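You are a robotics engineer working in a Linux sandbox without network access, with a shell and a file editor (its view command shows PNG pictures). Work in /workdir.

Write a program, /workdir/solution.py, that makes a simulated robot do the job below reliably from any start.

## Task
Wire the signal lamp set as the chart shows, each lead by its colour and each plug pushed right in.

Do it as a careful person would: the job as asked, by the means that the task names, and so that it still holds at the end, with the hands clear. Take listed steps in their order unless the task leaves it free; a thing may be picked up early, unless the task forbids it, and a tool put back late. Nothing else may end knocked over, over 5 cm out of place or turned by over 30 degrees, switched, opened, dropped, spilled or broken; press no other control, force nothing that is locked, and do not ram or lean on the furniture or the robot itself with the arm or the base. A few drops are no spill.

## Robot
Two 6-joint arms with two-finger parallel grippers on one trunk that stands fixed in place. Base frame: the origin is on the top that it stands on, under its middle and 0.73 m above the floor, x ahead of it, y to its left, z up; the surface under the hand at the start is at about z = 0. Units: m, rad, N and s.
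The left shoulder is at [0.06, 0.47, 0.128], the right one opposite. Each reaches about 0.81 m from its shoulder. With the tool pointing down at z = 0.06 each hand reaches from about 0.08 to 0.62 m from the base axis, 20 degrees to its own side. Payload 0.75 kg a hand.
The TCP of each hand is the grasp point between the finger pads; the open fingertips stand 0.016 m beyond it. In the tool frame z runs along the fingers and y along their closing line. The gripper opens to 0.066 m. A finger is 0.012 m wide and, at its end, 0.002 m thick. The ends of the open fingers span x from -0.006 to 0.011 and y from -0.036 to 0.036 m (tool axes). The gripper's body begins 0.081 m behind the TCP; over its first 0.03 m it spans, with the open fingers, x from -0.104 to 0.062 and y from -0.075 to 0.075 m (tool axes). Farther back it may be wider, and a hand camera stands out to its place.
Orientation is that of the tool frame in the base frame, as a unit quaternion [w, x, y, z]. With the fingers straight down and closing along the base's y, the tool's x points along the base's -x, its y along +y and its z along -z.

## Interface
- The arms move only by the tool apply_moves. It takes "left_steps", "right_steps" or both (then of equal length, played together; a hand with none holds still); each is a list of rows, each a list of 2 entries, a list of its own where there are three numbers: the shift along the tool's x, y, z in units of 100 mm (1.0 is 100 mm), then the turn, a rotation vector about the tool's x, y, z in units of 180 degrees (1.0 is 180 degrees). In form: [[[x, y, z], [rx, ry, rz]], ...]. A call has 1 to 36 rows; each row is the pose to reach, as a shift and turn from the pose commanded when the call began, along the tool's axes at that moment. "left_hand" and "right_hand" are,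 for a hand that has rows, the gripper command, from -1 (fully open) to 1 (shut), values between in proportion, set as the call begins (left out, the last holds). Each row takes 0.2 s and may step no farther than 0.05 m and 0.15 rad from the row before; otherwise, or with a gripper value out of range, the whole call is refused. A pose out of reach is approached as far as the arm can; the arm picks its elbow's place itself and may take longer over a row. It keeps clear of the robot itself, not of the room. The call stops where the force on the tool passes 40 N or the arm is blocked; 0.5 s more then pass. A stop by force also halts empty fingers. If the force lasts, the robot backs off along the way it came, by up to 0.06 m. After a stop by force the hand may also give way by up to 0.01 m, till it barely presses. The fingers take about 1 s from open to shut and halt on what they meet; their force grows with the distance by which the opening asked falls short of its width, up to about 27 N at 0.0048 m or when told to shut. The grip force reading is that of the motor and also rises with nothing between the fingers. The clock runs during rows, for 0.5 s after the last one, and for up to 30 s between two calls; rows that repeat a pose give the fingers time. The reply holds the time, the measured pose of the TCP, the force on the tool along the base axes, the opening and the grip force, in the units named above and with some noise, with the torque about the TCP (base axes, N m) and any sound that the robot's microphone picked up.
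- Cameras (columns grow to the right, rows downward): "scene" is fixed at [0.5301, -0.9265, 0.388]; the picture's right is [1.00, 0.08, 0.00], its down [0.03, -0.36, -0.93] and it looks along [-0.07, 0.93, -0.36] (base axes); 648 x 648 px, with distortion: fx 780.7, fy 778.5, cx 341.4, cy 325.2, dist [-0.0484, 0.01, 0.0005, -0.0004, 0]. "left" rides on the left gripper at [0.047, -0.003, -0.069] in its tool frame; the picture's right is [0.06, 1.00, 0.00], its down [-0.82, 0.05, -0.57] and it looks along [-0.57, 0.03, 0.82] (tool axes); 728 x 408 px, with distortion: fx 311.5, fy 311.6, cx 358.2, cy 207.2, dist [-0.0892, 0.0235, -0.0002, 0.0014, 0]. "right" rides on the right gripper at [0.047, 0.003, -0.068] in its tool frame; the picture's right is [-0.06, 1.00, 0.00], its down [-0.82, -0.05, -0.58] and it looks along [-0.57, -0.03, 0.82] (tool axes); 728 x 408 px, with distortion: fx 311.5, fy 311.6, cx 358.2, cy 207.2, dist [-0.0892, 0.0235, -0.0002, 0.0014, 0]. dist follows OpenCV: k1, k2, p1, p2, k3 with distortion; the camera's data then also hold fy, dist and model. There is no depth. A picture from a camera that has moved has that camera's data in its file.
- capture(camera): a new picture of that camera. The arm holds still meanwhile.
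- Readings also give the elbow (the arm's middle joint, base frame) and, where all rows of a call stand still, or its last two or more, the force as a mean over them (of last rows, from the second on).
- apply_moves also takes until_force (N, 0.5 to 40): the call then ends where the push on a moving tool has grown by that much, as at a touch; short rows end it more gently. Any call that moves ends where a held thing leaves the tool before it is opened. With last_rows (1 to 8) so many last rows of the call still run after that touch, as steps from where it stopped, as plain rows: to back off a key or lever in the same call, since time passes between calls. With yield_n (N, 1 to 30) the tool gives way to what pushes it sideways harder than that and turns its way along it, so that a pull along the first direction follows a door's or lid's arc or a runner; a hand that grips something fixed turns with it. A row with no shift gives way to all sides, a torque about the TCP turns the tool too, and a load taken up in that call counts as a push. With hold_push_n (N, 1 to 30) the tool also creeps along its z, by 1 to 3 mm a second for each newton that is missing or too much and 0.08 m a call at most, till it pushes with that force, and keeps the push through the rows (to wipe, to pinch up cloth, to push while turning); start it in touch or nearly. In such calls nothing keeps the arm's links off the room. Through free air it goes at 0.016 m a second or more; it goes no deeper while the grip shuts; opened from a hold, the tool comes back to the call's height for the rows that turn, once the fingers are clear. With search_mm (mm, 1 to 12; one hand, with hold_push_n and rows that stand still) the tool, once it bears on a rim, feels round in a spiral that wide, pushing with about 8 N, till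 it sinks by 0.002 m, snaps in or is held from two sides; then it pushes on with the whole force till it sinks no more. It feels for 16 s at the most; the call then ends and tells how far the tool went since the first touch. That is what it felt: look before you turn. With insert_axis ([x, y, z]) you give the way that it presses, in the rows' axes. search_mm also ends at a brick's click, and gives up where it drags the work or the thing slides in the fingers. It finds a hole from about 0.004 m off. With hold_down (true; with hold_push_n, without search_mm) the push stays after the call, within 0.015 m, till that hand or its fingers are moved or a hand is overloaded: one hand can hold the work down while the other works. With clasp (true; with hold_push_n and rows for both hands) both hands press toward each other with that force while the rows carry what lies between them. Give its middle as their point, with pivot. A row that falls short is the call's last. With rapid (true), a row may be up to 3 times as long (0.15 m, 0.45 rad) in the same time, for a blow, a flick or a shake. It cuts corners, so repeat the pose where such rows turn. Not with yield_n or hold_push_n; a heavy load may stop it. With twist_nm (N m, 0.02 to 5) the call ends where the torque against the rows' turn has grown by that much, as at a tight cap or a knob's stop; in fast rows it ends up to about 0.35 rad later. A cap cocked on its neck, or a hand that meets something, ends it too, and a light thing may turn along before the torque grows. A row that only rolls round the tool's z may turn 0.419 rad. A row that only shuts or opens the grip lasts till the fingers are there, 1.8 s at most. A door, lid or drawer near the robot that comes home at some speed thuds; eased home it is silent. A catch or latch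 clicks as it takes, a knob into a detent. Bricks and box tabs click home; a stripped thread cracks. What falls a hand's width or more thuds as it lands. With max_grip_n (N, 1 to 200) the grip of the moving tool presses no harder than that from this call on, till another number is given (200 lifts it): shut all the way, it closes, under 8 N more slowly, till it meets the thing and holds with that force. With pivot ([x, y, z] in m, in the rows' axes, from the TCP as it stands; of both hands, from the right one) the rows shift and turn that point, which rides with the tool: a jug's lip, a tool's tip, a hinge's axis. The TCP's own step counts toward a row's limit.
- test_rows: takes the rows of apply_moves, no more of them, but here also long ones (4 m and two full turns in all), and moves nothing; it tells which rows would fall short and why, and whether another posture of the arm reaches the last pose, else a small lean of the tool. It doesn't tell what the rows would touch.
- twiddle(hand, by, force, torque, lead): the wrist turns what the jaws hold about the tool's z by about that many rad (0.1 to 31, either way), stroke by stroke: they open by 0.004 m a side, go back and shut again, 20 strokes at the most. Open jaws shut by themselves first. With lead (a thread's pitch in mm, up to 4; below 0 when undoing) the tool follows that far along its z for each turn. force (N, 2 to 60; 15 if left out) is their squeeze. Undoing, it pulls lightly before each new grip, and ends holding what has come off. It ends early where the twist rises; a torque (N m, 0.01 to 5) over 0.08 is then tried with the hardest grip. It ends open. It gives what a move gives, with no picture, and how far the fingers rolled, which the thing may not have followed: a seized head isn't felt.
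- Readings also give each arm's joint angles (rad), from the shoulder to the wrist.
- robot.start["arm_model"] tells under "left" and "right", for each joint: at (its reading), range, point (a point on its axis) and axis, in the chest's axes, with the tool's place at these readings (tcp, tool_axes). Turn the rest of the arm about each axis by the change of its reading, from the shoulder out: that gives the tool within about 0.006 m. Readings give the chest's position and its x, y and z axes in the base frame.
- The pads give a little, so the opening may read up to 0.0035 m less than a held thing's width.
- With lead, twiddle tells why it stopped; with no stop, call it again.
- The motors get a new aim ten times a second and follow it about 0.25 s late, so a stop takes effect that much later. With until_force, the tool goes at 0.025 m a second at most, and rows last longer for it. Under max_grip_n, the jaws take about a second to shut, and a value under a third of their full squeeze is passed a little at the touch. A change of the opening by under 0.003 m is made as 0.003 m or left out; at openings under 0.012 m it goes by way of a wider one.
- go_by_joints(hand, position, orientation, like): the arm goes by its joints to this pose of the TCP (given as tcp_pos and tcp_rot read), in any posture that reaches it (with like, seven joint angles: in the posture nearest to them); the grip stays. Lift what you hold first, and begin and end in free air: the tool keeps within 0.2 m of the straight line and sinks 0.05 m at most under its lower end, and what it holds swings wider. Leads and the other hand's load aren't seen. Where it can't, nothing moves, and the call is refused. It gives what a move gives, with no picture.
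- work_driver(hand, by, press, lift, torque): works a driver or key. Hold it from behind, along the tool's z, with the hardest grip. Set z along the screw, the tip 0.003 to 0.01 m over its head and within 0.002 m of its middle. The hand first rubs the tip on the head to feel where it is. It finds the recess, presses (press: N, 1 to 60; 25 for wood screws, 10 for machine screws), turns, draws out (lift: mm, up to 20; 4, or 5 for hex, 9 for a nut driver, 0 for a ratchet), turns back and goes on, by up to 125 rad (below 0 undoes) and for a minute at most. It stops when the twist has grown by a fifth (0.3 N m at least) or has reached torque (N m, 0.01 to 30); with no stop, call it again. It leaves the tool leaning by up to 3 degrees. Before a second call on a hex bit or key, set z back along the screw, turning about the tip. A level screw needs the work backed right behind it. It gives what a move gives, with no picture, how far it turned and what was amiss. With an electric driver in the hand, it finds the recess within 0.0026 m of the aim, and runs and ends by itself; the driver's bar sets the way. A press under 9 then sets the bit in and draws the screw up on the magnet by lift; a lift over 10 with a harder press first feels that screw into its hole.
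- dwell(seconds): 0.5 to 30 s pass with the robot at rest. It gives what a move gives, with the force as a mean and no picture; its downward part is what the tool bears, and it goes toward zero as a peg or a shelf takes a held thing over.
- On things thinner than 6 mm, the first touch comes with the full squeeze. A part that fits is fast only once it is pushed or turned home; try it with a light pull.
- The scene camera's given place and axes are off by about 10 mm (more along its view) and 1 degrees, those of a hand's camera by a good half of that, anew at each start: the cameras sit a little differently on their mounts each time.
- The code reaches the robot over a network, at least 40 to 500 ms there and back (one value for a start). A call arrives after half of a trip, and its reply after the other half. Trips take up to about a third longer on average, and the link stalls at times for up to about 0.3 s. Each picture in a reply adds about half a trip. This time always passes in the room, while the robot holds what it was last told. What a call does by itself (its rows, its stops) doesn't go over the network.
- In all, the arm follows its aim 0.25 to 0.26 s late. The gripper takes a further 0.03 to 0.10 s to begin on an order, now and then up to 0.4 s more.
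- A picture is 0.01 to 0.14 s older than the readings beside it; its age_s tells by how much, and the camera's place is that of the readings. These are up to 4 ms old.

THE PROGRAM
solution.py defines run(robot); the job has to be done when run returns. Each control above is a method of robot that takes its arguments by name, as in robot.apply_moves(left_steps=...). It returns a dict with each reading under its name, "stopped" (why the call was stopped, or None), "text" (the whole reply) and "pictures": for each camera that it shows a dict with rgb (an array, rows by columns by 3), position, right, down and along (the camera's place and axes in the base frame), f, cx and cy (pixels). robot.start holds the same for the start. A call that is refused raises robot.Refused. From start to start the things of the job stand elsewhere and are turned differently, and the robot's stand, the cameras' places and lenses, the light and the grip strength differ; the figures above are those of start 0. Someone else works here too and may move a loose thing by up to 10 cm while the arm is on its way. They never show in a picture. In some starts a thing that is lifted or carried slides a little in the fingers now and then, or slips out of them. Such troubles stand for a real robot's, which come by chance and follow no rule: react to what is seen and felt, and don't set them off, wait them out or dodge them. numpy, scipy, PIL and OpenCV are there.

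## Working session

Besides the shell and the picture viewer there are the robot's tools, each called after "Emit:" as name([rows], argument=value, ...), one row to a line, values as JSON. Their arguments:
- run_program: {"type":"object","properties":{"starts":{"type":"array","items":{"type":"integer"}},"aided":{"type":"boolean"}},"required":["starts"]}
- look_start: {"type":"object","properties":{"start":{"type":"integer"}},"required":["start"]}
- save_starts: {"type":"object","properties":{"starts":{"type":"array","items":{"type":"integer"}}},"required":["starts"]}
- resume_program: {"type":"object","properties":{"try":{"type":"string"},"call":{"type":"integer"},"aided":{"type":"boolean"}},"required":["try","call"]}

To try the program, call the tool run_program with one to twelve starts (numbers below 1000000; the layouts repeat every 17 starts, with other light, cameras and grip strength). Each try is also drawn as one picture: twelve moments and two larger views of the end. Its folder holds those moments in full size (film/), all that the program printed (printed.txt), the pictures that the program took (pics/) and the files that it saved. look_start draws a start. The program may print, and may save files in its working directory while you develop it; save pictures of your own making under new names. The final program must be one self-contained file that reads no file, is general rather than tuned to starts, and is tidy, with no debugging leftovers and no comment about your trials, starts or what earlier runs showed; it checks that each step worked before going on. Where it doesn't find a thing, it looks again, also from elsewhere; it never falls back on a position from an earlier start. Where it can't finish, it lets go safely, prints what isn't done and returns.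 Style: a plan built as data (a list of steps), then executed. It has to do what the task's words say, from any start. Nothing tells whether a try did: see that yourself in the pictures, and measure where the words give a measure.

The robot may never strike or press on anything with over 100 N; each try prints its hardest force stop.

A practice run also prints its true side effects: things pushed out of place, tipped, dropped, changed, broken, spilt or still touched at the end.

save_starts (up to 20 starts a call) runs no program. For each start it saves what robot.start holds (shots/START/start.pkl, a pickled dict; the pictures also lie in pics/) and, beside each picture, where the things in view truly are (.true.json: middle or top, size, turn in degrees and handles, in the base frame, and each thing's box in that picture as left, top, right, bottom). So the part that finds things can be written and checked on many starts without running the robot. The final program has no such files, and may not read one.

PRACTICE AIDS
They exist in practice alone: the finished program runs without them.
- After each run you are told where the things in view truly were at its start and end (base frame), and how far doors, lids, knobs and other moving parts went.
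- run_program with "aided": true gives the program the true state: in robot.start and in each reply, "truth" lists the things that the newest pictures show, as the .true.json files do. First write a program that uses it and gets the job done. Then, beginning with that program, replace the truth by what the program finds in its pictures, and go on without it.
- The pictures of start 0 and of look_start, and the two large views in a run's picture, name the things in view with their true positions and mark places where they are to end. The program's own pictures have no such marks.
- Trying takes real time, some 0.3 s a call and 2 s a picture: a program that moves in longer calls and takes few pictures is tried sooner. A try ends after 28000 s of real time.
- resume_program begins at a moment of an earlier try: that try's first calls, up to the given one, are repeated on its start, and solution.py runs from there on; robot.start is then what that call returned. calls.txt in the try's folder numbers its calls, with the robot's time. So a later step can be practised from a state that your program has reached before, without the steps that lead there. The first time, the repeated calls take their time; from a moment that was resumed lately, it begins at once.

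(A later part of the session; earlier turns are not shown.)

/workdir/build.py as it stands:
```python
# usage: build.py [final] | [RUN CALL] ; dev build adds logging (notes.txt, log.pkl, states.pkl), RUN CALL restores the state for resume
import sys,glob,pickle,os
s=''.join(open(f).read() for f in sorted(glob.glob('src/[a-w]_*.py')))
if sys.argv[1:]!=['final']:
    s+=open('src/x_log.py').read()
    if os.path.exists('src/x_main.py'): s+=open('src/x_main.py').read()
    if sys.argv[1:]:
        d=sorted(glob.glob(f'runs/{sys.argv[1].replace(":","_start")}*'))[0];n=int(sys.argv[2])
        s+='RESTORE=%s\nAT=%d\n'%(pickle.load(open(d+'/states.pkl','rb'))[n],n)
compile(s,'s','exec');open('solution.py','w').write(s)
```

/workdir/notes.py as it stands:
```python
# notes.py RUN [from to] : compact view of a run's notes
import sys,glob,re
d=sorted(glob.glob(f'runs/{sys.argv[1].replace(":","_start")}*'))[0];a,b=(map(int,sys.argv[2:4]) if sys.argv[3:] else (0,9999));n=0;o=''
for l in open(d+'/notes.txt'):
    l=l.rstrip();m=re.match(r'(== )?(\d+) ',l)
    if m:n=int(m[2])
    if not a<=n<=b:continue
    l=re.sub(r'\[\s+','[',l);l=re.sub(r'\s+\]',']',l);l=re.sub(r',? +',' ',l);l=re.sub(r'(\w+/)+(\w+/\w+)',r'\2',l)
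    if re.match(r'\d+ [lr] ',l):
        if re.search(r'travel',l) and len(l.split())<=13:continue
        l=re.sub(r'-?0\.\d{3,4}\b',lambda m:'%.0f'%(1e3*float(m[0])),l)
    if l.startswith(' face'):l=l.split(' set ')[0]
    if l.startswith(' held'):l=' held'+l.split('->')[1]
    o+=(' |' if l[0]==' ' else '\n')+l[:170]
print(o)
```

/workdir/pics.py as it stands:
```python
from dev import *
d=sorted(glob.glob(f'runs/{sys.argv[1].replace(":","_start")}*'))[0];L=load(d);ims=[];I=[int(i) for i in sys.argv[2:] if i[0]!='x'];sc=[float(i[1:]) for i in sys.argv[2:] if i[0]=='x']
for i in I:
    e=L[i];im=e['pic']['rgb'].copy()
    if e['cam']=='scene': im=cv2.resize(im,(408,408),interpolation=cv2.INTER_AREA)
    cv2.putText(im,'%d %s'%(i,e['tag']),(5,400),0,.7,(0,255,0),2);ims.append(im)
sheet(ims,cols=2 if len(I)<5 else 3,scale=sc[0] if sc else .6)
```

Emit:
run_program(starts=[1,3,12], aided=true)

```text
start 1: the program ran to its end; ended at 1976 s after 756 calls; force stops 8, the hardest at 45 N; side effects: none; picture: runs/018_start1/film.png
truly, at the start (base frame, m): red lead middle [0.382, -0.283, 0.012]; red plug middle [0.493, -0.322, 0.015], turned 84.0 degrees; red plug middle [0.499, -0.267, 0.015], turned 84.0 degrees; yellow lead middle [0.468, 0.352, 0.012]; yellow plug middle [0.579, 0.312, 0.015], turned 84.0 degrees; yellow plug middle [0.585, 0.368, 0.015], turned 84.0 degrees; blue lead middle [0.395, -0.395, 0.012]; blue plug middle [0.507, -0.434, 0.015], turned 84.0 degrees; blue plug middle [0.512, -0.379, 0.015], turned 84.0 degrees; black lead middle [0.432, 0.245, 0.012]; black plug middle [0.543, 0.205, 0.015], turned 84.0 degrees; black plug middle [0.549, 0.261, 0.015], turned 84.0 degrees; signal lamp set middle [0.401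, -0.018, 0.049], turned 84.0 degrees; wiring chart middle [0.158, -0.084, 0.133], turned 86.0 degrees; signal project board middle [0.485, -0.027, 0.005], turned 84.0 degrees
truly, at the end (base frame, m): red lead middle [0.479, 0.077, 0.064]; red plug middle [0.463, 0.154, 0.049], turned 16.0 degrees; red plug middle [0.462, 0.007, 0.054], turned -13.0 degrees; yellow lead middle [0.477, 0.139, 0.066]; yellow plug middle [0.46, 0.056, 0.061], turned -125.0 degrees; yellow plug middle [0.463, 0.202, 0.052], turned 50.0 degrees; blue lead middle [0.466, 0.016, 0.079]; blue plug middle [0.461, 0.105, 0.058], turned 103.0 degrees; blue plug middle [0.46, -0.139, 0.049], turned -29.0 degrees; black lead middle [0.425, 0.071, 0.068]; black plug middle [0.461, -0.042, 0.052], turned -166.0 degrees; black plug middle [0.514, 0.223, 0.023], turned 137.0 degrees; signal lamp set middle [0.412, 0.032, 0.049], turned 89.0 degrees; wiring chart middle [0.158, -0.084, 0.133], turned 86.0 degrees
he right hand was stopped: stopped in row 5 (right hand): the arm was blocked; the commanded pose is now the measured one
183 Trying to put the red plug into BATTERY +: the right hand was stopped: stopped in row 6 (right hand): the force on the tool passed its limit at 40 N (the readings are from after the stop); the commanded pose is now the measured one
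NOT DONE: put the red plug into BATTERY +
287 Trying to put the black plug into LAMP OUT: the black plug is not where it was seen
315 Trying to put the black plug into LAMP OUT: the black plug is not where it was seen
346 Trying to put the black plug into LAMP OUT: no hand can take the black plug where it lies
377 Trying to put the black plug into LAMP OUT: no hand can take the black plug where it lies
NOT DONE: put the black plug into LAMP OUT
426 Trying to put the yellow plug into BUZZER IN: the plug slipped from the fingers
462 Trying to put the yellow plug into BUZZER IN: the left hand was stopped: stopped in row 4 (left hand): the force on the tool passed its limit at 40 N (the readings are from after the stop); the commanded pose is now the measured one
484 Trying to put the yellow plug into BUZZER IN: the left hand was stopped: stopped in row 7 (left hand): the force on the tool passed its limit at 40 N (the readings are from after the stop); the commanded pose is now the measured one
497 Trying to put the yellow plug into BUZZER IN: the left hand was stopped: stopped in row 2 (left hand): the force on the tool passed its limit at 45 N (the readings are from after the stop); the commanded pose is now the measured one
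NOT DONE: put the yellow plug into BUZZER IN
613 Trying to put the blue plug into LAMP IN: the plug slipped from the fingers
659 Trying to put the blue plug into LAMP IN: the right hand was stopped: stopped in row 5 (right hand): the force on the tool passed its limit at 40 N (the readings are from after the stop); the commanded pose is now the measured one
681 Trying to put the blue plug into LAMP IN: the right hand was stopped: stopped in row 3 (right hand): the force on the tool passed its limit at 40 N (the readings are from after the stop); the commanded pose is now the measured one
703 Trying to put the blue plug into LAMP IN: the right hand was stopped: stopped in row 4 (right hand): the force on the tool passed its limit at 40 N (the readings are from after the stop); the commanded pose is now the measured one
NOT DONE: put the blue plug into LAMP IN
home {6} filled 4 pics 186

start 3: the program ran to its end; ended at 98 s after 33 calls; force stops 0; side effects: none; picture: runs/018_start3/film.png
truly, at the start (base frame, m): red lead middle [0.482, -0.221, 0.012]; red plug middle [0.6, -0.233, 0.015], turned 98.0 degrees; red plug middle [0.592, -0.177, 0.015], turned 98.0 degrees; yellow lead middle [0.411, 0.415, 0.012]; yellow plug middle [0.529, 0.404, 0.015], turned 98.0 degrees; yellow plug middle [0.521, 0.459, 0.015], turned 98.0 degrees; blue lead middle [0.522, -0.327, 0.012]; blue plug middle [0.64, -0.338, 0.015], turned 98.0 degrees; blue plug middle [0.632, -0.283, 0.015], turned 98.0 degrees; black lead middle [0.402, 0.303, 0.012]; black plug middle [0.52, 0.291, 0.015], turned 98.0 degrees; black plug middle [0.512, 0.346, 0.015], turned 98.0 degrees; wiring chart middle [0.17, 0.117, 0.133], turned 91.0 degrees; signal lamp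 set middle [0.436, 0.04, 0.049], turned 98.0 degrees; signal project board middle [0.52, 0.052, 0.005], turned 98.0 degrees
truly, at the end (base frame, m): red lead middle [0.482, -0.221, 0.012]; red plug middle [0.6, -0.233, 0.015], turned 98.0 degrees; red plug middle [0.592, -0.177, 0.015], turned 98.0 degrees; yellow lead middle [0.411, 0.415, 0.012]; yellow plug middle [0.529, 0.404, 0.015], turned 98.0 degrees; yellow plug middle [0.521, 0.459, 0.015], turned 98.0 degrees; blue lead middle [0.522, -0.327, 0.012]; blue plug middle [0.64, -0.338, 0.015], turned 98.0 degrees; blue plug middle [0.632, -0.283, 0.015], turned 98.0 degrees; black lead middle [0.402, 0.303, 0.012]; black plug middle [0.52, 0.291, 0.015], turned 98.0 degrees; black plug middle [0.512, 0.346, 0.015], turned 98.0 degrees; signal lamp set middle [0.436, 0.04, 0.049], turned 98.0 degrees; signal project board middle [0.52, 0.052, 0.005], turned 98.0 degrees; wiring chart middle [0.17, 0.117, 0.133], turned 91.0 degrees
23 Trying to read the chart: the right hand was stopped: out of reach
33 Trying to read the chart: the right hand was stopped: out of reach
home set() filled 0 pics 12

start 12: the program ran to its end; ended at 74 s after 27 calls; force stops 0; side effects: none; picture: runs/018_start12/film.png
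truly, at the start (base frame, m): red lead middle [0.389, -0.29, 0.012]; red plug middle [0.499, -0.334, 0.015], turned 82.0 degrees; red plug middle [0.506, -0.279, 0.015], turned 82.0 degrees; yellow lead middle [0.497, 0.341, 0.012]; yellow plug middle [0.607, 0.297, 0.015], turned 82.0 degrees; yellow plug middle [0.615, 0.352, 0.015], turned 82.0 degrees; blue lead middle [0.398, -0.403, 0.012]; blue plug middle [0.508, -0.447, 0.015], turned 82.0 degrees; blue plug middle [0.516, -0.391, 0.015], turned 82.0 degrees; black lead middle [0.457, 0.235, 0.012]; black plug middle [0.567, 0.191, 0.015], turned 82.0 degrees; black plug middle [0.575, 0.247, 0.015], turned 82.0 degrees; wiring chart middle [0.188, 0.08, 0.133], turned 79.0 degrees; signal lamp set middle [0.417, -0.027, 0.049], turned 82.0 degrees; signal project board middle [0.501, -0.039, 0.005], turned 82.0 degrees
truly, at the end (base frame, m): red lead middle [0.389, -0.29, 0.012]; red plug middle [0.499, -0.334, 0.015], turned 82.0 degrees; red plug middle [0.506, -0.279, 0.015], turned 82.0 degrees; yellow lead middle [0.497, 0.341, 0.012]; yellow plug middle [0.607, 0.297, 0.015], turned 82.0 degrees; yellow plug middle [0.615, 0.352, 0.015], turned 82.0 degrees; blue lead middle [0.398, -0.403, 0.012]; blue plug middle [0.508, -0.447, 0.015], turned 82.0 degrees; blue plug middle [0.516, -0.391, 0.015], turned 82.0 degrees; black lead middle [0.457, 0.235, 0.012]; black plug middle [0.567, 0.191, 0.015], turned 82.0 degrees; black plug middle [0.575, 0.247, 0.015], turned 82.0 degrees; signal lamp set middle [0.417, -0.027, 0.049], turned 82.0 degrees; wiring chart middle [0.188, 0.08, 0.133], turned 79.0 degrees; signal project board middle [0.501, -0.039, 0.005], turned 82.0 degrees
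20 Trying to read the chart: the left hand was stopped: out of reach
27 Trying to read the chart: the left hand was stopped: out of reach
home set() filled 0 pics 10
```

```bash
cd /workdir; python notes.py 018_start1/ 19 190 2>/dev/null | head -5; sed -i "s#glob.glob(f'runs/{sys.argv\[1\]}\*')\[0\]#sorted(glob.glob(f'runs/{sys.argv[1].replace(\":\",\"_start\")}*'))[0]#" notes.py pics.py build.py; python notes.py 018:1 19 135
```

```text
19 PIC 8 scene chart_views/scene
== 19 pick red 3
20 PIC 9 scene seek/scene | red [119 -237 16] h-8 s0.73 | red [121 -293 16] h-10 s0.69
21 r seek/travel 11 [466 -263 213] F [-5.6 -3.5 -2.2] w 66 0
22 PIC 10 right pick/seek | face 40/2 [-0.4 -1.6 -0.1] | red [122 -293 16] h-6 s0.99 | red [122 -238 17] h-6 s0.92
23 r pick/travel 36 [485 -266 152] F [0.4 0.1 1.1] w 32 0
24 r pick/travel 5 [485 -268 89] F [1.4 0.7 2.0] w 32 0
25 PIC 11 right pick | red [120 -237 16] h-5 s0.98
26 r pick 6 [483 -266 48] F [0.7 -0.4 2.5] w 32 0
27 r settle/shift 7 [481 -266 41] F [0.0 0.5 1.8] w 32 0 | off [-0.3 0.7 0.8] lead [1. -1. 1.] want [-0.06 -0.92 0.02] got [-0.03 -0.7 0.32 0.1 -0.5 -0.08]
28 r pick 6 [482 -267 28] F [-7.3 -1.9 14.3] w 32 1
29 r pick/press 2 [482 -267 29] F [-0.8 0.1 1.2] w 32 0
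30 r pick/grip 1 [481 -268 28] F [-0.9 -0.2 -0.1] w 11 31
31 r pick 5 [477 -268 95] F [-1.1 0.4 -2.8] w 11 31
32 PIC 12 right pick/check_grip | held 39.6@63 d0.7 s0.96 | grip False err [-1.9 -0.1 2.2] tilt 87/89 z0.082 tip [146.3 -240. 82.6]
== 32 make_upright red 3
33 r swing/travel 33 [492 -288 84] F [0.7 0.0 2.6] w 11 32
34 r make_upright/swing 6 [490 -288 57] F [1.6 0.1 3.1] w 11 31
35 r swing/bear_down 8 [0.49 -287 54] F [-1.5 0.3 5.3] w 11 14
36 r swing/bear_down 6 [491 -282 56] F [0.0 1.8 6.9] w 11 13
37 r swing/bear_down 6 [491 -0.28 59] F [-0.3 0.6 8.2] w 11 13
38 r swing/bear_down 6 [489 -278 60] F [-3.4 0.7 7.0] w 11 13
39 r swing/grip 1 [489 -278 60] F [-3.8 -0.8 8.2] w 11 31
40 r make_upright/swing 4 [486 -276 100] F [-0.1 -0.7 -3.4] w 11 31
41 PIC 13 right swing/check_grip | held 36.6@32 d-0.2 s0.98 | face 47/2 [-1.1 -0.3 -1.6] | grip True err [-0.7 -2.9 2.4] tilt 2/2 z0.076 tip [109.8 -238.9 49.9]
== 41 plug_in red 3
42 r plug_in/travel 15 [526 -58 107] F [1.5 1.0 2.0] w 11 31
43 r plug_in/enter 10 [448 -65 103] F [4.9 4.8 -1.7] w 11 31
44 PIC 14 right enter/check_grip | held 36.6@32 d-0.3 s0.98 | face 61/10 [-0.2 0.2 2.] | grip True err [-0.3 -0. 1.5] tilt 1/1 z0.08 tip [54.8 -36.9 53.]
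45 r plug_in/enter 3 [443 -57 99] F [-0.7 0.5 1.0] w 11 31
46 PIC 15 right enter/check_grip | held 36.5@31 d-0.0 s0.96 | face 55/9 [-0.1 -0. 0.3] | grip True err [-0.8 -0.3 0.6] tilt 1/1 z0.077 tip [48.7 -29. 49.1]
47 r enter/shift 7 [445 -55 94] F [-4.7 -4.0 0.4] w 11 31 | off [-0.1 0.4 0.5] lead [1. -1. 1.] want [-0. -1.11 -0.72] got [0. -0.95 -0.44 0.21 -0.46 -0.49]
48 r enter/shift 7 [446 -53 89] F [-4.7 -4.4 0.3] w 11 31 | off [1.1 -0.2 -0.1] lead [1. -1. -1.] want [0.11 -0.71 -0.37] got [0. -0.84 -0.57 0.08 0.07 -0.14]
49 r plug_in/enter 8 [447 -52 87] F [-5.4 -4.7 5.1] w 11 31 | off [1. 1. 5.6] lead [1. -1. -1.] want [0.09 -0.87 -0.12] got [0.03 -0.51 -0.5 0.19 0.35 -0.25]
50 r enter/press 16 [445 -53 84] F [-0.1 0.2 0.9] w 11 31
51 PIC 16 right enter/check_grip | held 36.2@30 d0.5 s0.93 | face 35/6 [-0.4 -0.1 -0.1] | grip True err [-0.3 -0.8 0.6] tilt 1/2 z0.062 tip [49.8 -25.3 34.2]
52 r plug_in/press 16 [444 -55 80] F [0.4 -0.9 5.1] w 11 31
53 r plug_in/press 16 [443 -55 77] F [1.6 1.1 11.2] w 11 32
54 r plug_in/press 16 [443 -54 77] F [2.5 2.9 16.3] w 11 32
55 r plug_in/press 16 [443 -54 76] F [0.9 0.9 19.8] w 11 31
56 r plug_in/press 16 [442 -56 70] F [1.5 1.2 20.4] w 11 31
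57 r plug_in/press 16 [436 -59 58] F [-1.3 -2.3 0.8] w 0.0 16 stopped in row 6 (right hand): the held thing left the tool; the commanded pose is now the measured one
!! the plug slipped from the fingers
58 l recover 3 [418 426 219] F [-1.6 -0.5 -0.3] w 66 0
59 l recover/grip 1 [418 426 219] F [-0.4 -0.5 -0.4] w 66 0
60 r recover 6 [433 -59 128] F [-0.3 0.2 -3.7] w 0.0 17
61 r recover/grip 1 [433 -60 128] F [0.2 -1.3 -2.6] w 66 0
62 r park/travel 20 [423 -413 221] F [4.4 0.4 1.9] w 66 0
63 l overlook/travel 15 [388 159 228] F [-4.7 5.7 -2.8] w 66 0
64 PIC 17 left recover/overlook | face 232/10 [-0. -0.1 0.4]
== 64 pick red 3
65 PIC 18 scene seek/scene | red [136 -272 16] h-81 s0.63 | red [51 -23 44] h41 s0.58
66 l park/travel 15 [421 419 217] F [4.8 -1.2 2.0] w 66 0
67 r seek/travel 10 [477 -301 214] F [-6.1 -3.5 -3.2] w 66 0
68 PIC 19 right pick/seek | red [136 -272 16] h-82 s0.98
69 r pick/travel 27 [505 -284 83] F [1.0 0.7 2.1] w 32 0
70 PIC 20 right pick | red [135 -271 16] h-82 s1.00
71 r pick 6 [501 -285 42] F [1.5 0.8 2.2] w 32 0
72 r settle/shift 7 [501 -284 34] F [-6.0 -3.5 0.7] w 32 0 | off [0.8 0.3 -0.3] lead [1. -1. 1.] want [0.15 -1.01 -0.3] got [0.14 -1.44 -0.97 0.01 0.51 0.2]
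73 r pick 6 [501 -286 19] F [3.2 2.2 8.5] w 32 1
74 r pick/press 2 [500 -287 20] F [-2.0 -0.8 -0.8] w 32 0
75 r pick/grip 1 [501 -286 19] F [3.1 2.7 0.9] w 11 31
76 r pick 5 [499 -287 89] F [-1.1 -0.7 -2.3] w 11 32
77 PIC 21 right pick/check_grip | held 37.9@55 d2.8 s0.91 | grip False err [-1.1 -1.1 0.1] tilt 87/87 z0.086 tip [140.6 -302.2 84.4]
== 77 make_upright red 3
78 r swing/travel 25 [512 -330 85] F [0.6 -0.6 2.4] w 11 31
79 r make_upright/swing 6 [512 -330 57] F [0.7 -0.6 1.3] w 11 31
80 r swing/bear_down 8 [514 -329 55] F [-1.1 -0.5 6.0] w 11 14
81 r swing/bear_down 6 [514 -325 57] F [0.7 1.0 7.4] w 11 14
82 r swing/bear_down 6 [514 -324 58] F [0.4 0.9 6.6] w 11 14
83 r swing/bear_down 6 [513 -323 59] F [-2.2 0.8 5.9] w 11 14
84 r swing/grip 1 [514 -323 59] F [-0.5 0.1 7.5] w 11 31
85 r make_upright/swing 4 [510 -321 100] F [-0.8 -0.2 -3.8] w 11 31
86 PIC 22 right swing/check_grip | held 34.9@32 d1.6 s0.98 | face 40/0 [-0.3 0.5 -1.4] | grip True err [-0.8 -2.9 2.2] tilt 4/4 z0.077 tip [138.4 -280. 50.8]
== 86 plug_in red 3
87 r plug_in/travel 17 [525 -55 105] F [0.5 1.5 1.4] w 11 32
88 r plug_in/enter 10 [448 -64 103] F [6.5 4.4 -1.4] w 11 31
89 PIC 23 right enter/check_grip | held 34.9@32 d1.6 s0.98 | face 47/25 [0.1 -0.6 1.] | grip True err [-1.1 0.1 0.8] tilt 1/0 z0.082 tip [54.1 -36.7 54.3]
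90 r plug_in/enter 3 [450 -62 98] F [-4.0 -7.6 2.1] w 11 30
91 PIC 24 right enter/check_grip | held 34.9@32 d1.6 s0.98 | face 44/23 [-0.2 -0.1 0.2] | grip True err [-1.6 -0.4 0.5] tilt 0/1 z0.077 tip [55.3 -34.8 49.]
92 r enter/shift 7 [453 -60 93] F [-2.7 -7.6 1.9] w 11 31 | off [7.7 -6.6 1.3] lead [1. -1. -1.] want [0.89 -1.19 -0.85] got [-0.05 -0.98 -0.64 -0.29 -0.41 0.22]
93 r enter/shift 7 [454 -58 92] F [-1.5 -11.7 5.5] w 11 31 | off [8.7 -6.8 4.2] lead [1. -1. -1.] want [1.16 -0.76 -0.33] got [0.13 -0.55 -0.79 -0.31 0.46 0.04]
94 r plug_in/enter 8 [454 -58 92] F [-5.9 -18.2 15.7] w 11 31 | off [9.1 -6.2 11.7] lead [1. -1. -1.] want [1.09 -1.31 -0.14] got [0.03 -0.16 -0.17 -0.03 0. -0.23]
95 r enter/press 16 [454 -58 92] F [3.0 -5.2 11.0] w 11 31
96 PIC 25 right enter/check_grip | held 34.9@32 d1.6 s0.98 | face 39/25 [-0.1 0.5 -0.4] | grip True err [-0.6 0.3 0.7] tilt 1/1 z0.071 tip [59.1 -31.1 43.2]
97 r plug_in/enter 4 [442 -62 96] F [7.5 -1.0 -0.8] w 11 31
98 PIC 26 right enter/check_grip | held 34.9@32 d1.6 s0.98 | face 34/14 [0.4 0.2 0.3] | grip True err [-1.2 0.2 0.3] tilt 2/2 z0.075 tip [46.5 -36.8 46.8]
99 r plug_in/enter 3 [446 -60 96] F [-5.8 -16.1 1.6] w 11 31
100 PIC 27 right enter/check_grip | held 33.9@30 d4.2 s0.70 | face 37/22 [-0.3 -0.3 -0.] | grip True err [-2.1 -1.9 1.6] tilt 2/5 z0.075 tip [51. -35.4 48.1]
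101 r enter/shift 7 [450 -56 95] F [-11.9 -23.9 6.7] w 11 31 | off [4. -3.5 4.5] lead [1. -1. -1.] want [0.58 -1.54 -1.48] got [-0.03 -1.07 -1.52 0.24 0.18 0.01]
102 r enter/shift 7 [452 -49 95] F [-7.1 -19.7 9.9] w 11 31 | off [6.4 1.8 8.3] lead [1. -1. -1.] want [0.68 -1.19 -0.5] got [0.44 -0.94 -1.28 -0.42 -0.29 0.61]
103 r plug_in/enter 8 [450 -49 88] F [-7.2 -19.8 16.0] w 11 31 | off [3.9 1.1 9.5] lead [1. -1. -1.] want [0.33 -1.09 0.76] got [0.11 -0.51 0.24 0.09 0.05 -0.15]
104 r enter/press 16 [450 -49 88] F [-3.4 -15.9 13.4] w 11 31
105 PIC 28 right enter/check_grip | held 34.5@32 d3.7 s0.71 | face 28/19 [4.5 11.9 -0.6] | grip True err [-1.8 -1.4 0.9] tilt 1/6 z0.068 tip [48.6 -36.5 40.4]
106 r plug_in/enter 4 [447 -49 93] F [-2.7 -13.7 -4.1] w 11 31
107 PIC 29 right enter/check_grip | held 34.5@32 d3.7 s0.71 | face 30/17 [-0.5 -0.2 0.2] | grip True err [-2.4 -0.5 1.4] tilt 2/7 z0.072 tip [45.2 -37.3 44.9]
108 r plug_in/enter 3 [452 -42 94] F [-9.7 -22.1 2.2] w 11 31
109 PIC 30 right enter/check_grip | held 33.7@30 d4.7 s0.76 | face 45/13 [1.1 5.9 0.3] | grip True err [-1. -2.2 1.] tilt 2/6 z0.074 tip [50.6 -35.1 46.5]
110 r enter/shift 7 [455 -36 94] F [-10.2 -23.1 5.0] w 11 31 | off [2.4 -1.9 3.6] lead [1. -1. -1.] want [0.53 -1.33 -1.45] got [0.26 -1.1 -1.81 -0.11 0.54 -0.24]
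111 r enter/shift 7 [456 -31 94] F [-6.3 -20.1 7.6] w 11 30 | off [4.4 1.3 7.3] lead [1. -1. -1.] want [0.43 -1.06 -0.49] got [0.18 -0.69 -0.9 0.05 -0.3 0.26]
112 r plug_in/enter 8 [456 -31 91] F [-9.9 -23.6 15.3] w 11 32 | off [4.1 1.2 12.6] lead [1. -1. -1.] want [0.22 -1.19 0.41] got [0.08 -0.21 0.14 -0.23 -0.24 0.11]
113 r enter/press 16 [455 -31 88] F [-1.3 -13.6 10.2] w 11 31
114 PIC 31 right enter/check_grip | held 33.7@30 d4.7 s0.76 | face 32/18 [3.2 11.3 -0.9] | grip True err [-1.7 -1.2 1.9] tilt 2/6 z0.068 tip [49.3 -36.1 41.4]
115 r plug_in/enter 4 [454 -30 89] F [-4.8 -17.8 -3.3] w 11 31
116 PIC 32 right enter/check_grip | held 33.7@30 d4.7 s0.76 | face 27/14 [-0.3 0.2 0.] | grip True err [-1.1 -1.3 1.6] tilt 2/10 z0.069 tip [47.4 -37.5 42.2]
117 r plug_in/enter 3 [456 -20 95] F [-5.1 -17.0 -2.3] w 11 31
118 PIC 33 right enter/check_grip | held 33.9@30 d4.7 s0.73 | face 37/18 [0.4 9.7 -0.7] | grip True err [-2.4 -2.5 1.7] tilt 0/9 z0.075 tip [47.8 -37. 48.2]
119 r enter/shift 7 [460 -11 96] F [-9.0 -22.2 1.9] w 11 31 | off [2. -0.5 6.2] lead [1. -1. -1.] want [0.44 -1.99 -2.3] got [0.26 -1.43 -2.37 -0. 0.03 0.01]
120 r enter/shift 7 [461 -7 96] F [-6.5 -20.2 5.7] w 11 31 | off [3.4 2. 10.] lead [1. -1. -1.] want [0.3 -1.23 -0.42] got [0.19 -0.58 -0.81 -0.02 -0.23 0.21]
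121 r plug_in/enter 8 [462 -7 92] F [-13.0 -30.2 16.1] w 11 31 | off [3.6 2.2 14.7] lead [1. -1. -1.] want [0.11 -1.45 0.35] got [-0.04 -0.65 -0.68 0.21 0.61 -0.52]
122 r enter/press 16 [460 -7 88] F [-4.6 -17.6 11.3] w 11 31
123 PIC 34 right enter/check_grip | held 34.1@31 d4.5 s0.69 | face 27/18 [4. 12.4 0.4] | grip True err [-2.2 -1.3 1.7] tilt 2/9 z0.068 tip [46.7 -37.1 41.2]
!! the pin did not find the socket
124 l recover 3 [421 420 217] F [4.4 -1.0 0.7] w 66 0
125 l recover/grip 1 [421 420 217] F [4.7 -1.0 2.0] w 66 0
126 r recover 4 [431 19 124] F [0.4 -0.8 -3.6] w 11 31
127 r overlook/travel 15 [386 -154 243] F [1.4 2.4 0.1] w 11 31
128 PIC 35 right recover/overlook | face 190/14 [0.1 0.7 1.1]
== 128 pick red 3
== 128 make_upright red 3
== 128 plug_in red 3
129 r plug_in/travel 15 [546 9 104] F [-0.7 -0.5 0.9] w 11 31
130 r plug_in/enter 11 [465 -7 104] F [6.7 6.4 -0.2] w 11 31
131 PIC 36 right enter/check_grip | held 34.1@32 d4.3 s0.72 | face 47/25 [-0.4 -0.1 -0.1] | grip True err [-2.2 -2.2 2.3] tilt 1/8 z0.082 tip [52.3 -35.6 55.8]
132 r plug_in/enter 3 [468 -6 99] F [-0.3 -4.1 3.2] w 11 31
133 PIC 37 right enter/check_grip | held 34.9@36 d3.1 s0.82 | face 45/26 [-0.1 0. 0.] | grip True err [-1.3 -1.2 1.] tilt 4/7 z0.078 tip [54.2 -35.8 50.6]
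134 r enter/shift 7 [472 -2 94] F [-4.4 -10.0 2.5] w 11 31 | off [8. -5. 2.8] lead [1. -1. 1.] want [0.83 -1.49 -1.21] got [-0.03 -1.44 -1.59 0.07 0.11 -0.66]
135 r enter/shift 7 [472 -2 94] F [-3.1 -13.3 6.1] w 11 30 | off [8.4 -6.8 6.7] lead [1. -1. -1.] want [0.98 -0.75 -0.18] got [-0. -0.18 -0.36 -0.05 0.34 -0.01]
```

```bash
cd /workdir && ls && wc src/*.py
```

```text
ba.py
build.py
dev.py
face.pkl
fing.py
notes.py
old
pics
pics.py
runs
shots
solution.py
src
start0
t1.py
t_ba.py
t_face.py
t_held.py
t_kin.py
t_plug.py
t_reach.py
tab.py
v
  240  1326 10040 src/a_base.py
  219  1325 10171 src/b_see.py
  205  1275 10203 src/c_plug.py
  159   838  7959 src/d_hand.py
  121   776  6748 src/e_bench.py
  461  2572 23181 src/f_job.py
   84   286  5361 src/x_log.py
    4    23   227 src/x_main.py
 1493  8421 73890 total
```

```bash
cd /workdir && cat src/d_hand.py
```

```text
# ---------------------------------------------------------------- the hands

OPEN = 0.066
FRICTION = np.radians([0.25, 0.6, 0.45, 0.3, 0.4, 0.45])    # how far each joint trails its command
STIFFNESS = np.array([80, 220, 240, 35, 75, 15])            # of each joint, N m per rad


class Hand:
    """One arm. Poses given to it are true ones; it allows for joint offsets and friction."""

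    def __init__(self, robot, side):
        self.robot, self.side, self.sign = robot, side, 1 if side == "left" else -1
        self.model = robot.start["arm_model"][side]
        self.linkage = Linkage(self.model, np.array(robot.start["chest position"]))
        self.offsets = np.zeros(6)      # true joint angles less the read ones
        self.lead = np.zeros(6)         # commanded joint angles less the read ones
        self.held = None                # the plug in the fingers, in tool axes
        self.note(robot.start)
        self.given = self.mount = inverse(self.read) @ camera_pose(self.capture())
        self.mounts = []

    def capture(self):
        return self.robot.capture(camera=self.side)["pictures"][self.side]

    def note(self, reply):
        axes = np.eye(3)
        for axis, angle, at in zip(self.model["axis"], reply[f"{self.side}_joint angles"], self.model["at"]):
            axes = axes @ turn(np.multiply(axis, angle - at))
        axes = Rotation.from_matrix(axes @ np.transpose(self.model["tool_axes"])).as_matrix()
        self.read = pose(reply[f"{self.side}_tcp_pos"], axes)
        self.width = reply[f"{self.side}_grip_width"]
        self.force = np.array(reply[f"{self.side}_ft_force"])
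        self.text = reply["text"]

    def shifted(self, tool, offsets):
        q = self.linkage.joints(tool)
        return self.linkage.tool(q + offsets) @ inverse(self.linkage.tool(q)) @ tool

    @property
    def tool(self):
        return self.shifted(self.read, self.offsets)

    @property
    def command(self):
        return self.shifted(self.read, self.lead)

    def slack(self, tool):
        return min(self.linkage.slack(tool), self.linkage.slack(self.shifted(tool, -self.offsets)))

    def look(self, learn_mount=False):
        view = View(self.capture())
        if learn_mount:
            mount, share = fit_mount(view, self.given, self.width)
            if share > 0.75:
                self.mounts.append(mount)
                axes = Rotation.from_matrix([mount[:3, :3] for mount in self.mounts]).mean().as_matrix()
                self.mount = pose(np.mean(self.mounts, axis=0)[:3, 3], axes)
        view.frame = self.tool @ self.mount
        hide_fingers(view, self.mount, self.width)
        return view

    def play(self, commands, width=None, **options):
        """Sends commanded poses as rows."""
        if width is not None:
            options[f"{self.side}_hand"] = float(1 - 2 * width / OPEN)
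        poses = [self.command]
        for command in commands:
            before = poses[-1]
            step = inverse(before) @ command
            change = np.r_[step[:3, 3], turn_of(step)]
            count = int(max(np.linalg.norm(change[:3]) / 0.045, np.linalg.norm(change[3:]) / 0.14)) + 1
            poses += [before @ nudge(change * (k + 1) / count) for k in range(count)]
        for i in range(0, len(poses) - 1, 36):
            steps = [inverse(poses[i]) @ command for command in poses[i + 1:i + 37]]
            rows = [[(step[:3, 3] * 10).tolist(), (turn_of(step) / np.pi).tolist()] for step in steps]
            reply = self.robot.apply_moves(**{f"{self.side}_steps": rows}, **options)
            self.note(reply)
            self.lead = self.linkage.joints(poses[i] @ steps[-1]) - self.linkage.joints(self.read)
            if reply["stopped"] or "out of reach" in self.text:
                self.lead = np.zeros(6)
            if self.held and self.width < 0.0085:
                self.held = None
                raise Trouble("the plug slipped from the fingers")
            if reply["stopped"] or "out of reach" in self.text:
                raise Trouble(f"the {self.side} hand was stopped: {reply['stopped'] or 'out of reach'}")

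    def follow(self, way, touching=False, **options):
        """Goes through poses as they are read, each joint's command leading it by its friction."""
        now, lead, commands = self.linkage.joints(self.read), self.lead, []
        for tool in way + way[-1:] * 2:
            q = self.linkage.joints(tool)
            lead = np.clip(lead + 8 * (q - now), -FRICTION, FRICTION)
            commands.append(self.shifted(tool, lead))
            now = q
        self.play(commands, **options)
        if not touching:
            self.lead = lead

    def line(self, first, last, step):
        """Poses along a way: straight where it is short, else as the joints turn evenly."""
        whole, turning = inverse(first) @ last, np.abs(self.linkage.joints(last) - self.linkage.joints(first))
        change = np.r_[whole[:3, 3], turn_of(whole)]
        count = int(max(np.linalg.norm(change[:3]) / step, np.linalg.norm(change[3:]) / 0.09,
                        turning.max() / 0.1)) + 1
        return [first @ nudge(change * k / count) if turning.max() < 0.6
                else self.linkage.between(first, last, k / count) for k in range(1, count)] + [last]

    def move(self, *tools, step=0.025, **options):
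        stops = [self.read] + [self.shifted(tool, -self.offsets) for tool in tools]
        self.follow([tool for leg in zip(stops, stops[1:]) for tool in self.line(*leg, step)], **options)

    def raised(self, tool, height):
        """The pose with the fingertips at least that high, drawn in as the reach asks."""
        rise = height - carry(tool, PAD)[2]
        return self.linkage.drawn_in(pose(rise * UP) @ tool) if rise > 0 else tool

    def leaned(self, tool):
        """The pose, leaned about the fingertips toward the shoulder as far as the reach asks."""
        tip = carry(tool, PAD)
        hinge = unit(np.cross(tip - self.linkage.shoulder, UP))
        leans = [nudge([0, 0, 0, *hinge * angle], tip) @ tool for angle in np.radians(np.arange(0, 26, 5))]
        return next((lean for lean in leans if self.slack(lean) > 3), self.linkage.drawn_in(leans[2]))

    def travel(self, tool, height=0.16, **options):
        """Goes up, across and down."""
        self.move(self.raised(self.tool, height), self.raised(tool, height), tool, **options)

    def trace(self, point, places, **options):
        """Takes a point of the tool through places close by, the wrist's joints staying as they are."""
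        levers = self.linkage.levers(self.linkage.joints(self.read), point)[:3]
        changes = (places - carry(self.tool, point)) @ np.linalg.inv(levers)
        self.follow([self.shifted(self.read, np.r_[change, 0, 0, 0]) for change in changes], **options)

    def shift(self, point, place):
        """Eases a point of the tool to a place close by."""
        self.trace(point, place + np.linspace(0.8, 0, 5)[:, None] ** 2 * (carry(self.tool, point) - place))

    def settle(self, point, place, within, tries=3):
        for _ in range(tries):
            if np.linalg.norm(place - carry(self.tool, point)) > within:
                self.shift(point, place)

    def grip(self, width, force=200):
        self.play([self.command], width, max_grip_n=force)

    def let_go(self, width):
        self.held = None
        self.grip(width)

    def press(self, forces):
        """Bears on what the fingertips touch with these forces, one a row; a zero force lets up."""
        levers = self.linkage.levers(self.linkage.joints(self.read))
        self.play([self.shifted(self.read, levers @ force / STIFFNESS) for force in forces], touching=True)

    def bear_down(self, force, commands, **options):
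        self.play(commands, hold_push_n=force, insert_axis=(-self.command[2, :3]).tolist(), **options)
        self.lead = self.linkage.levers(self.linkage.joints(self.read)) @ -self.force / STIFFNESS
```

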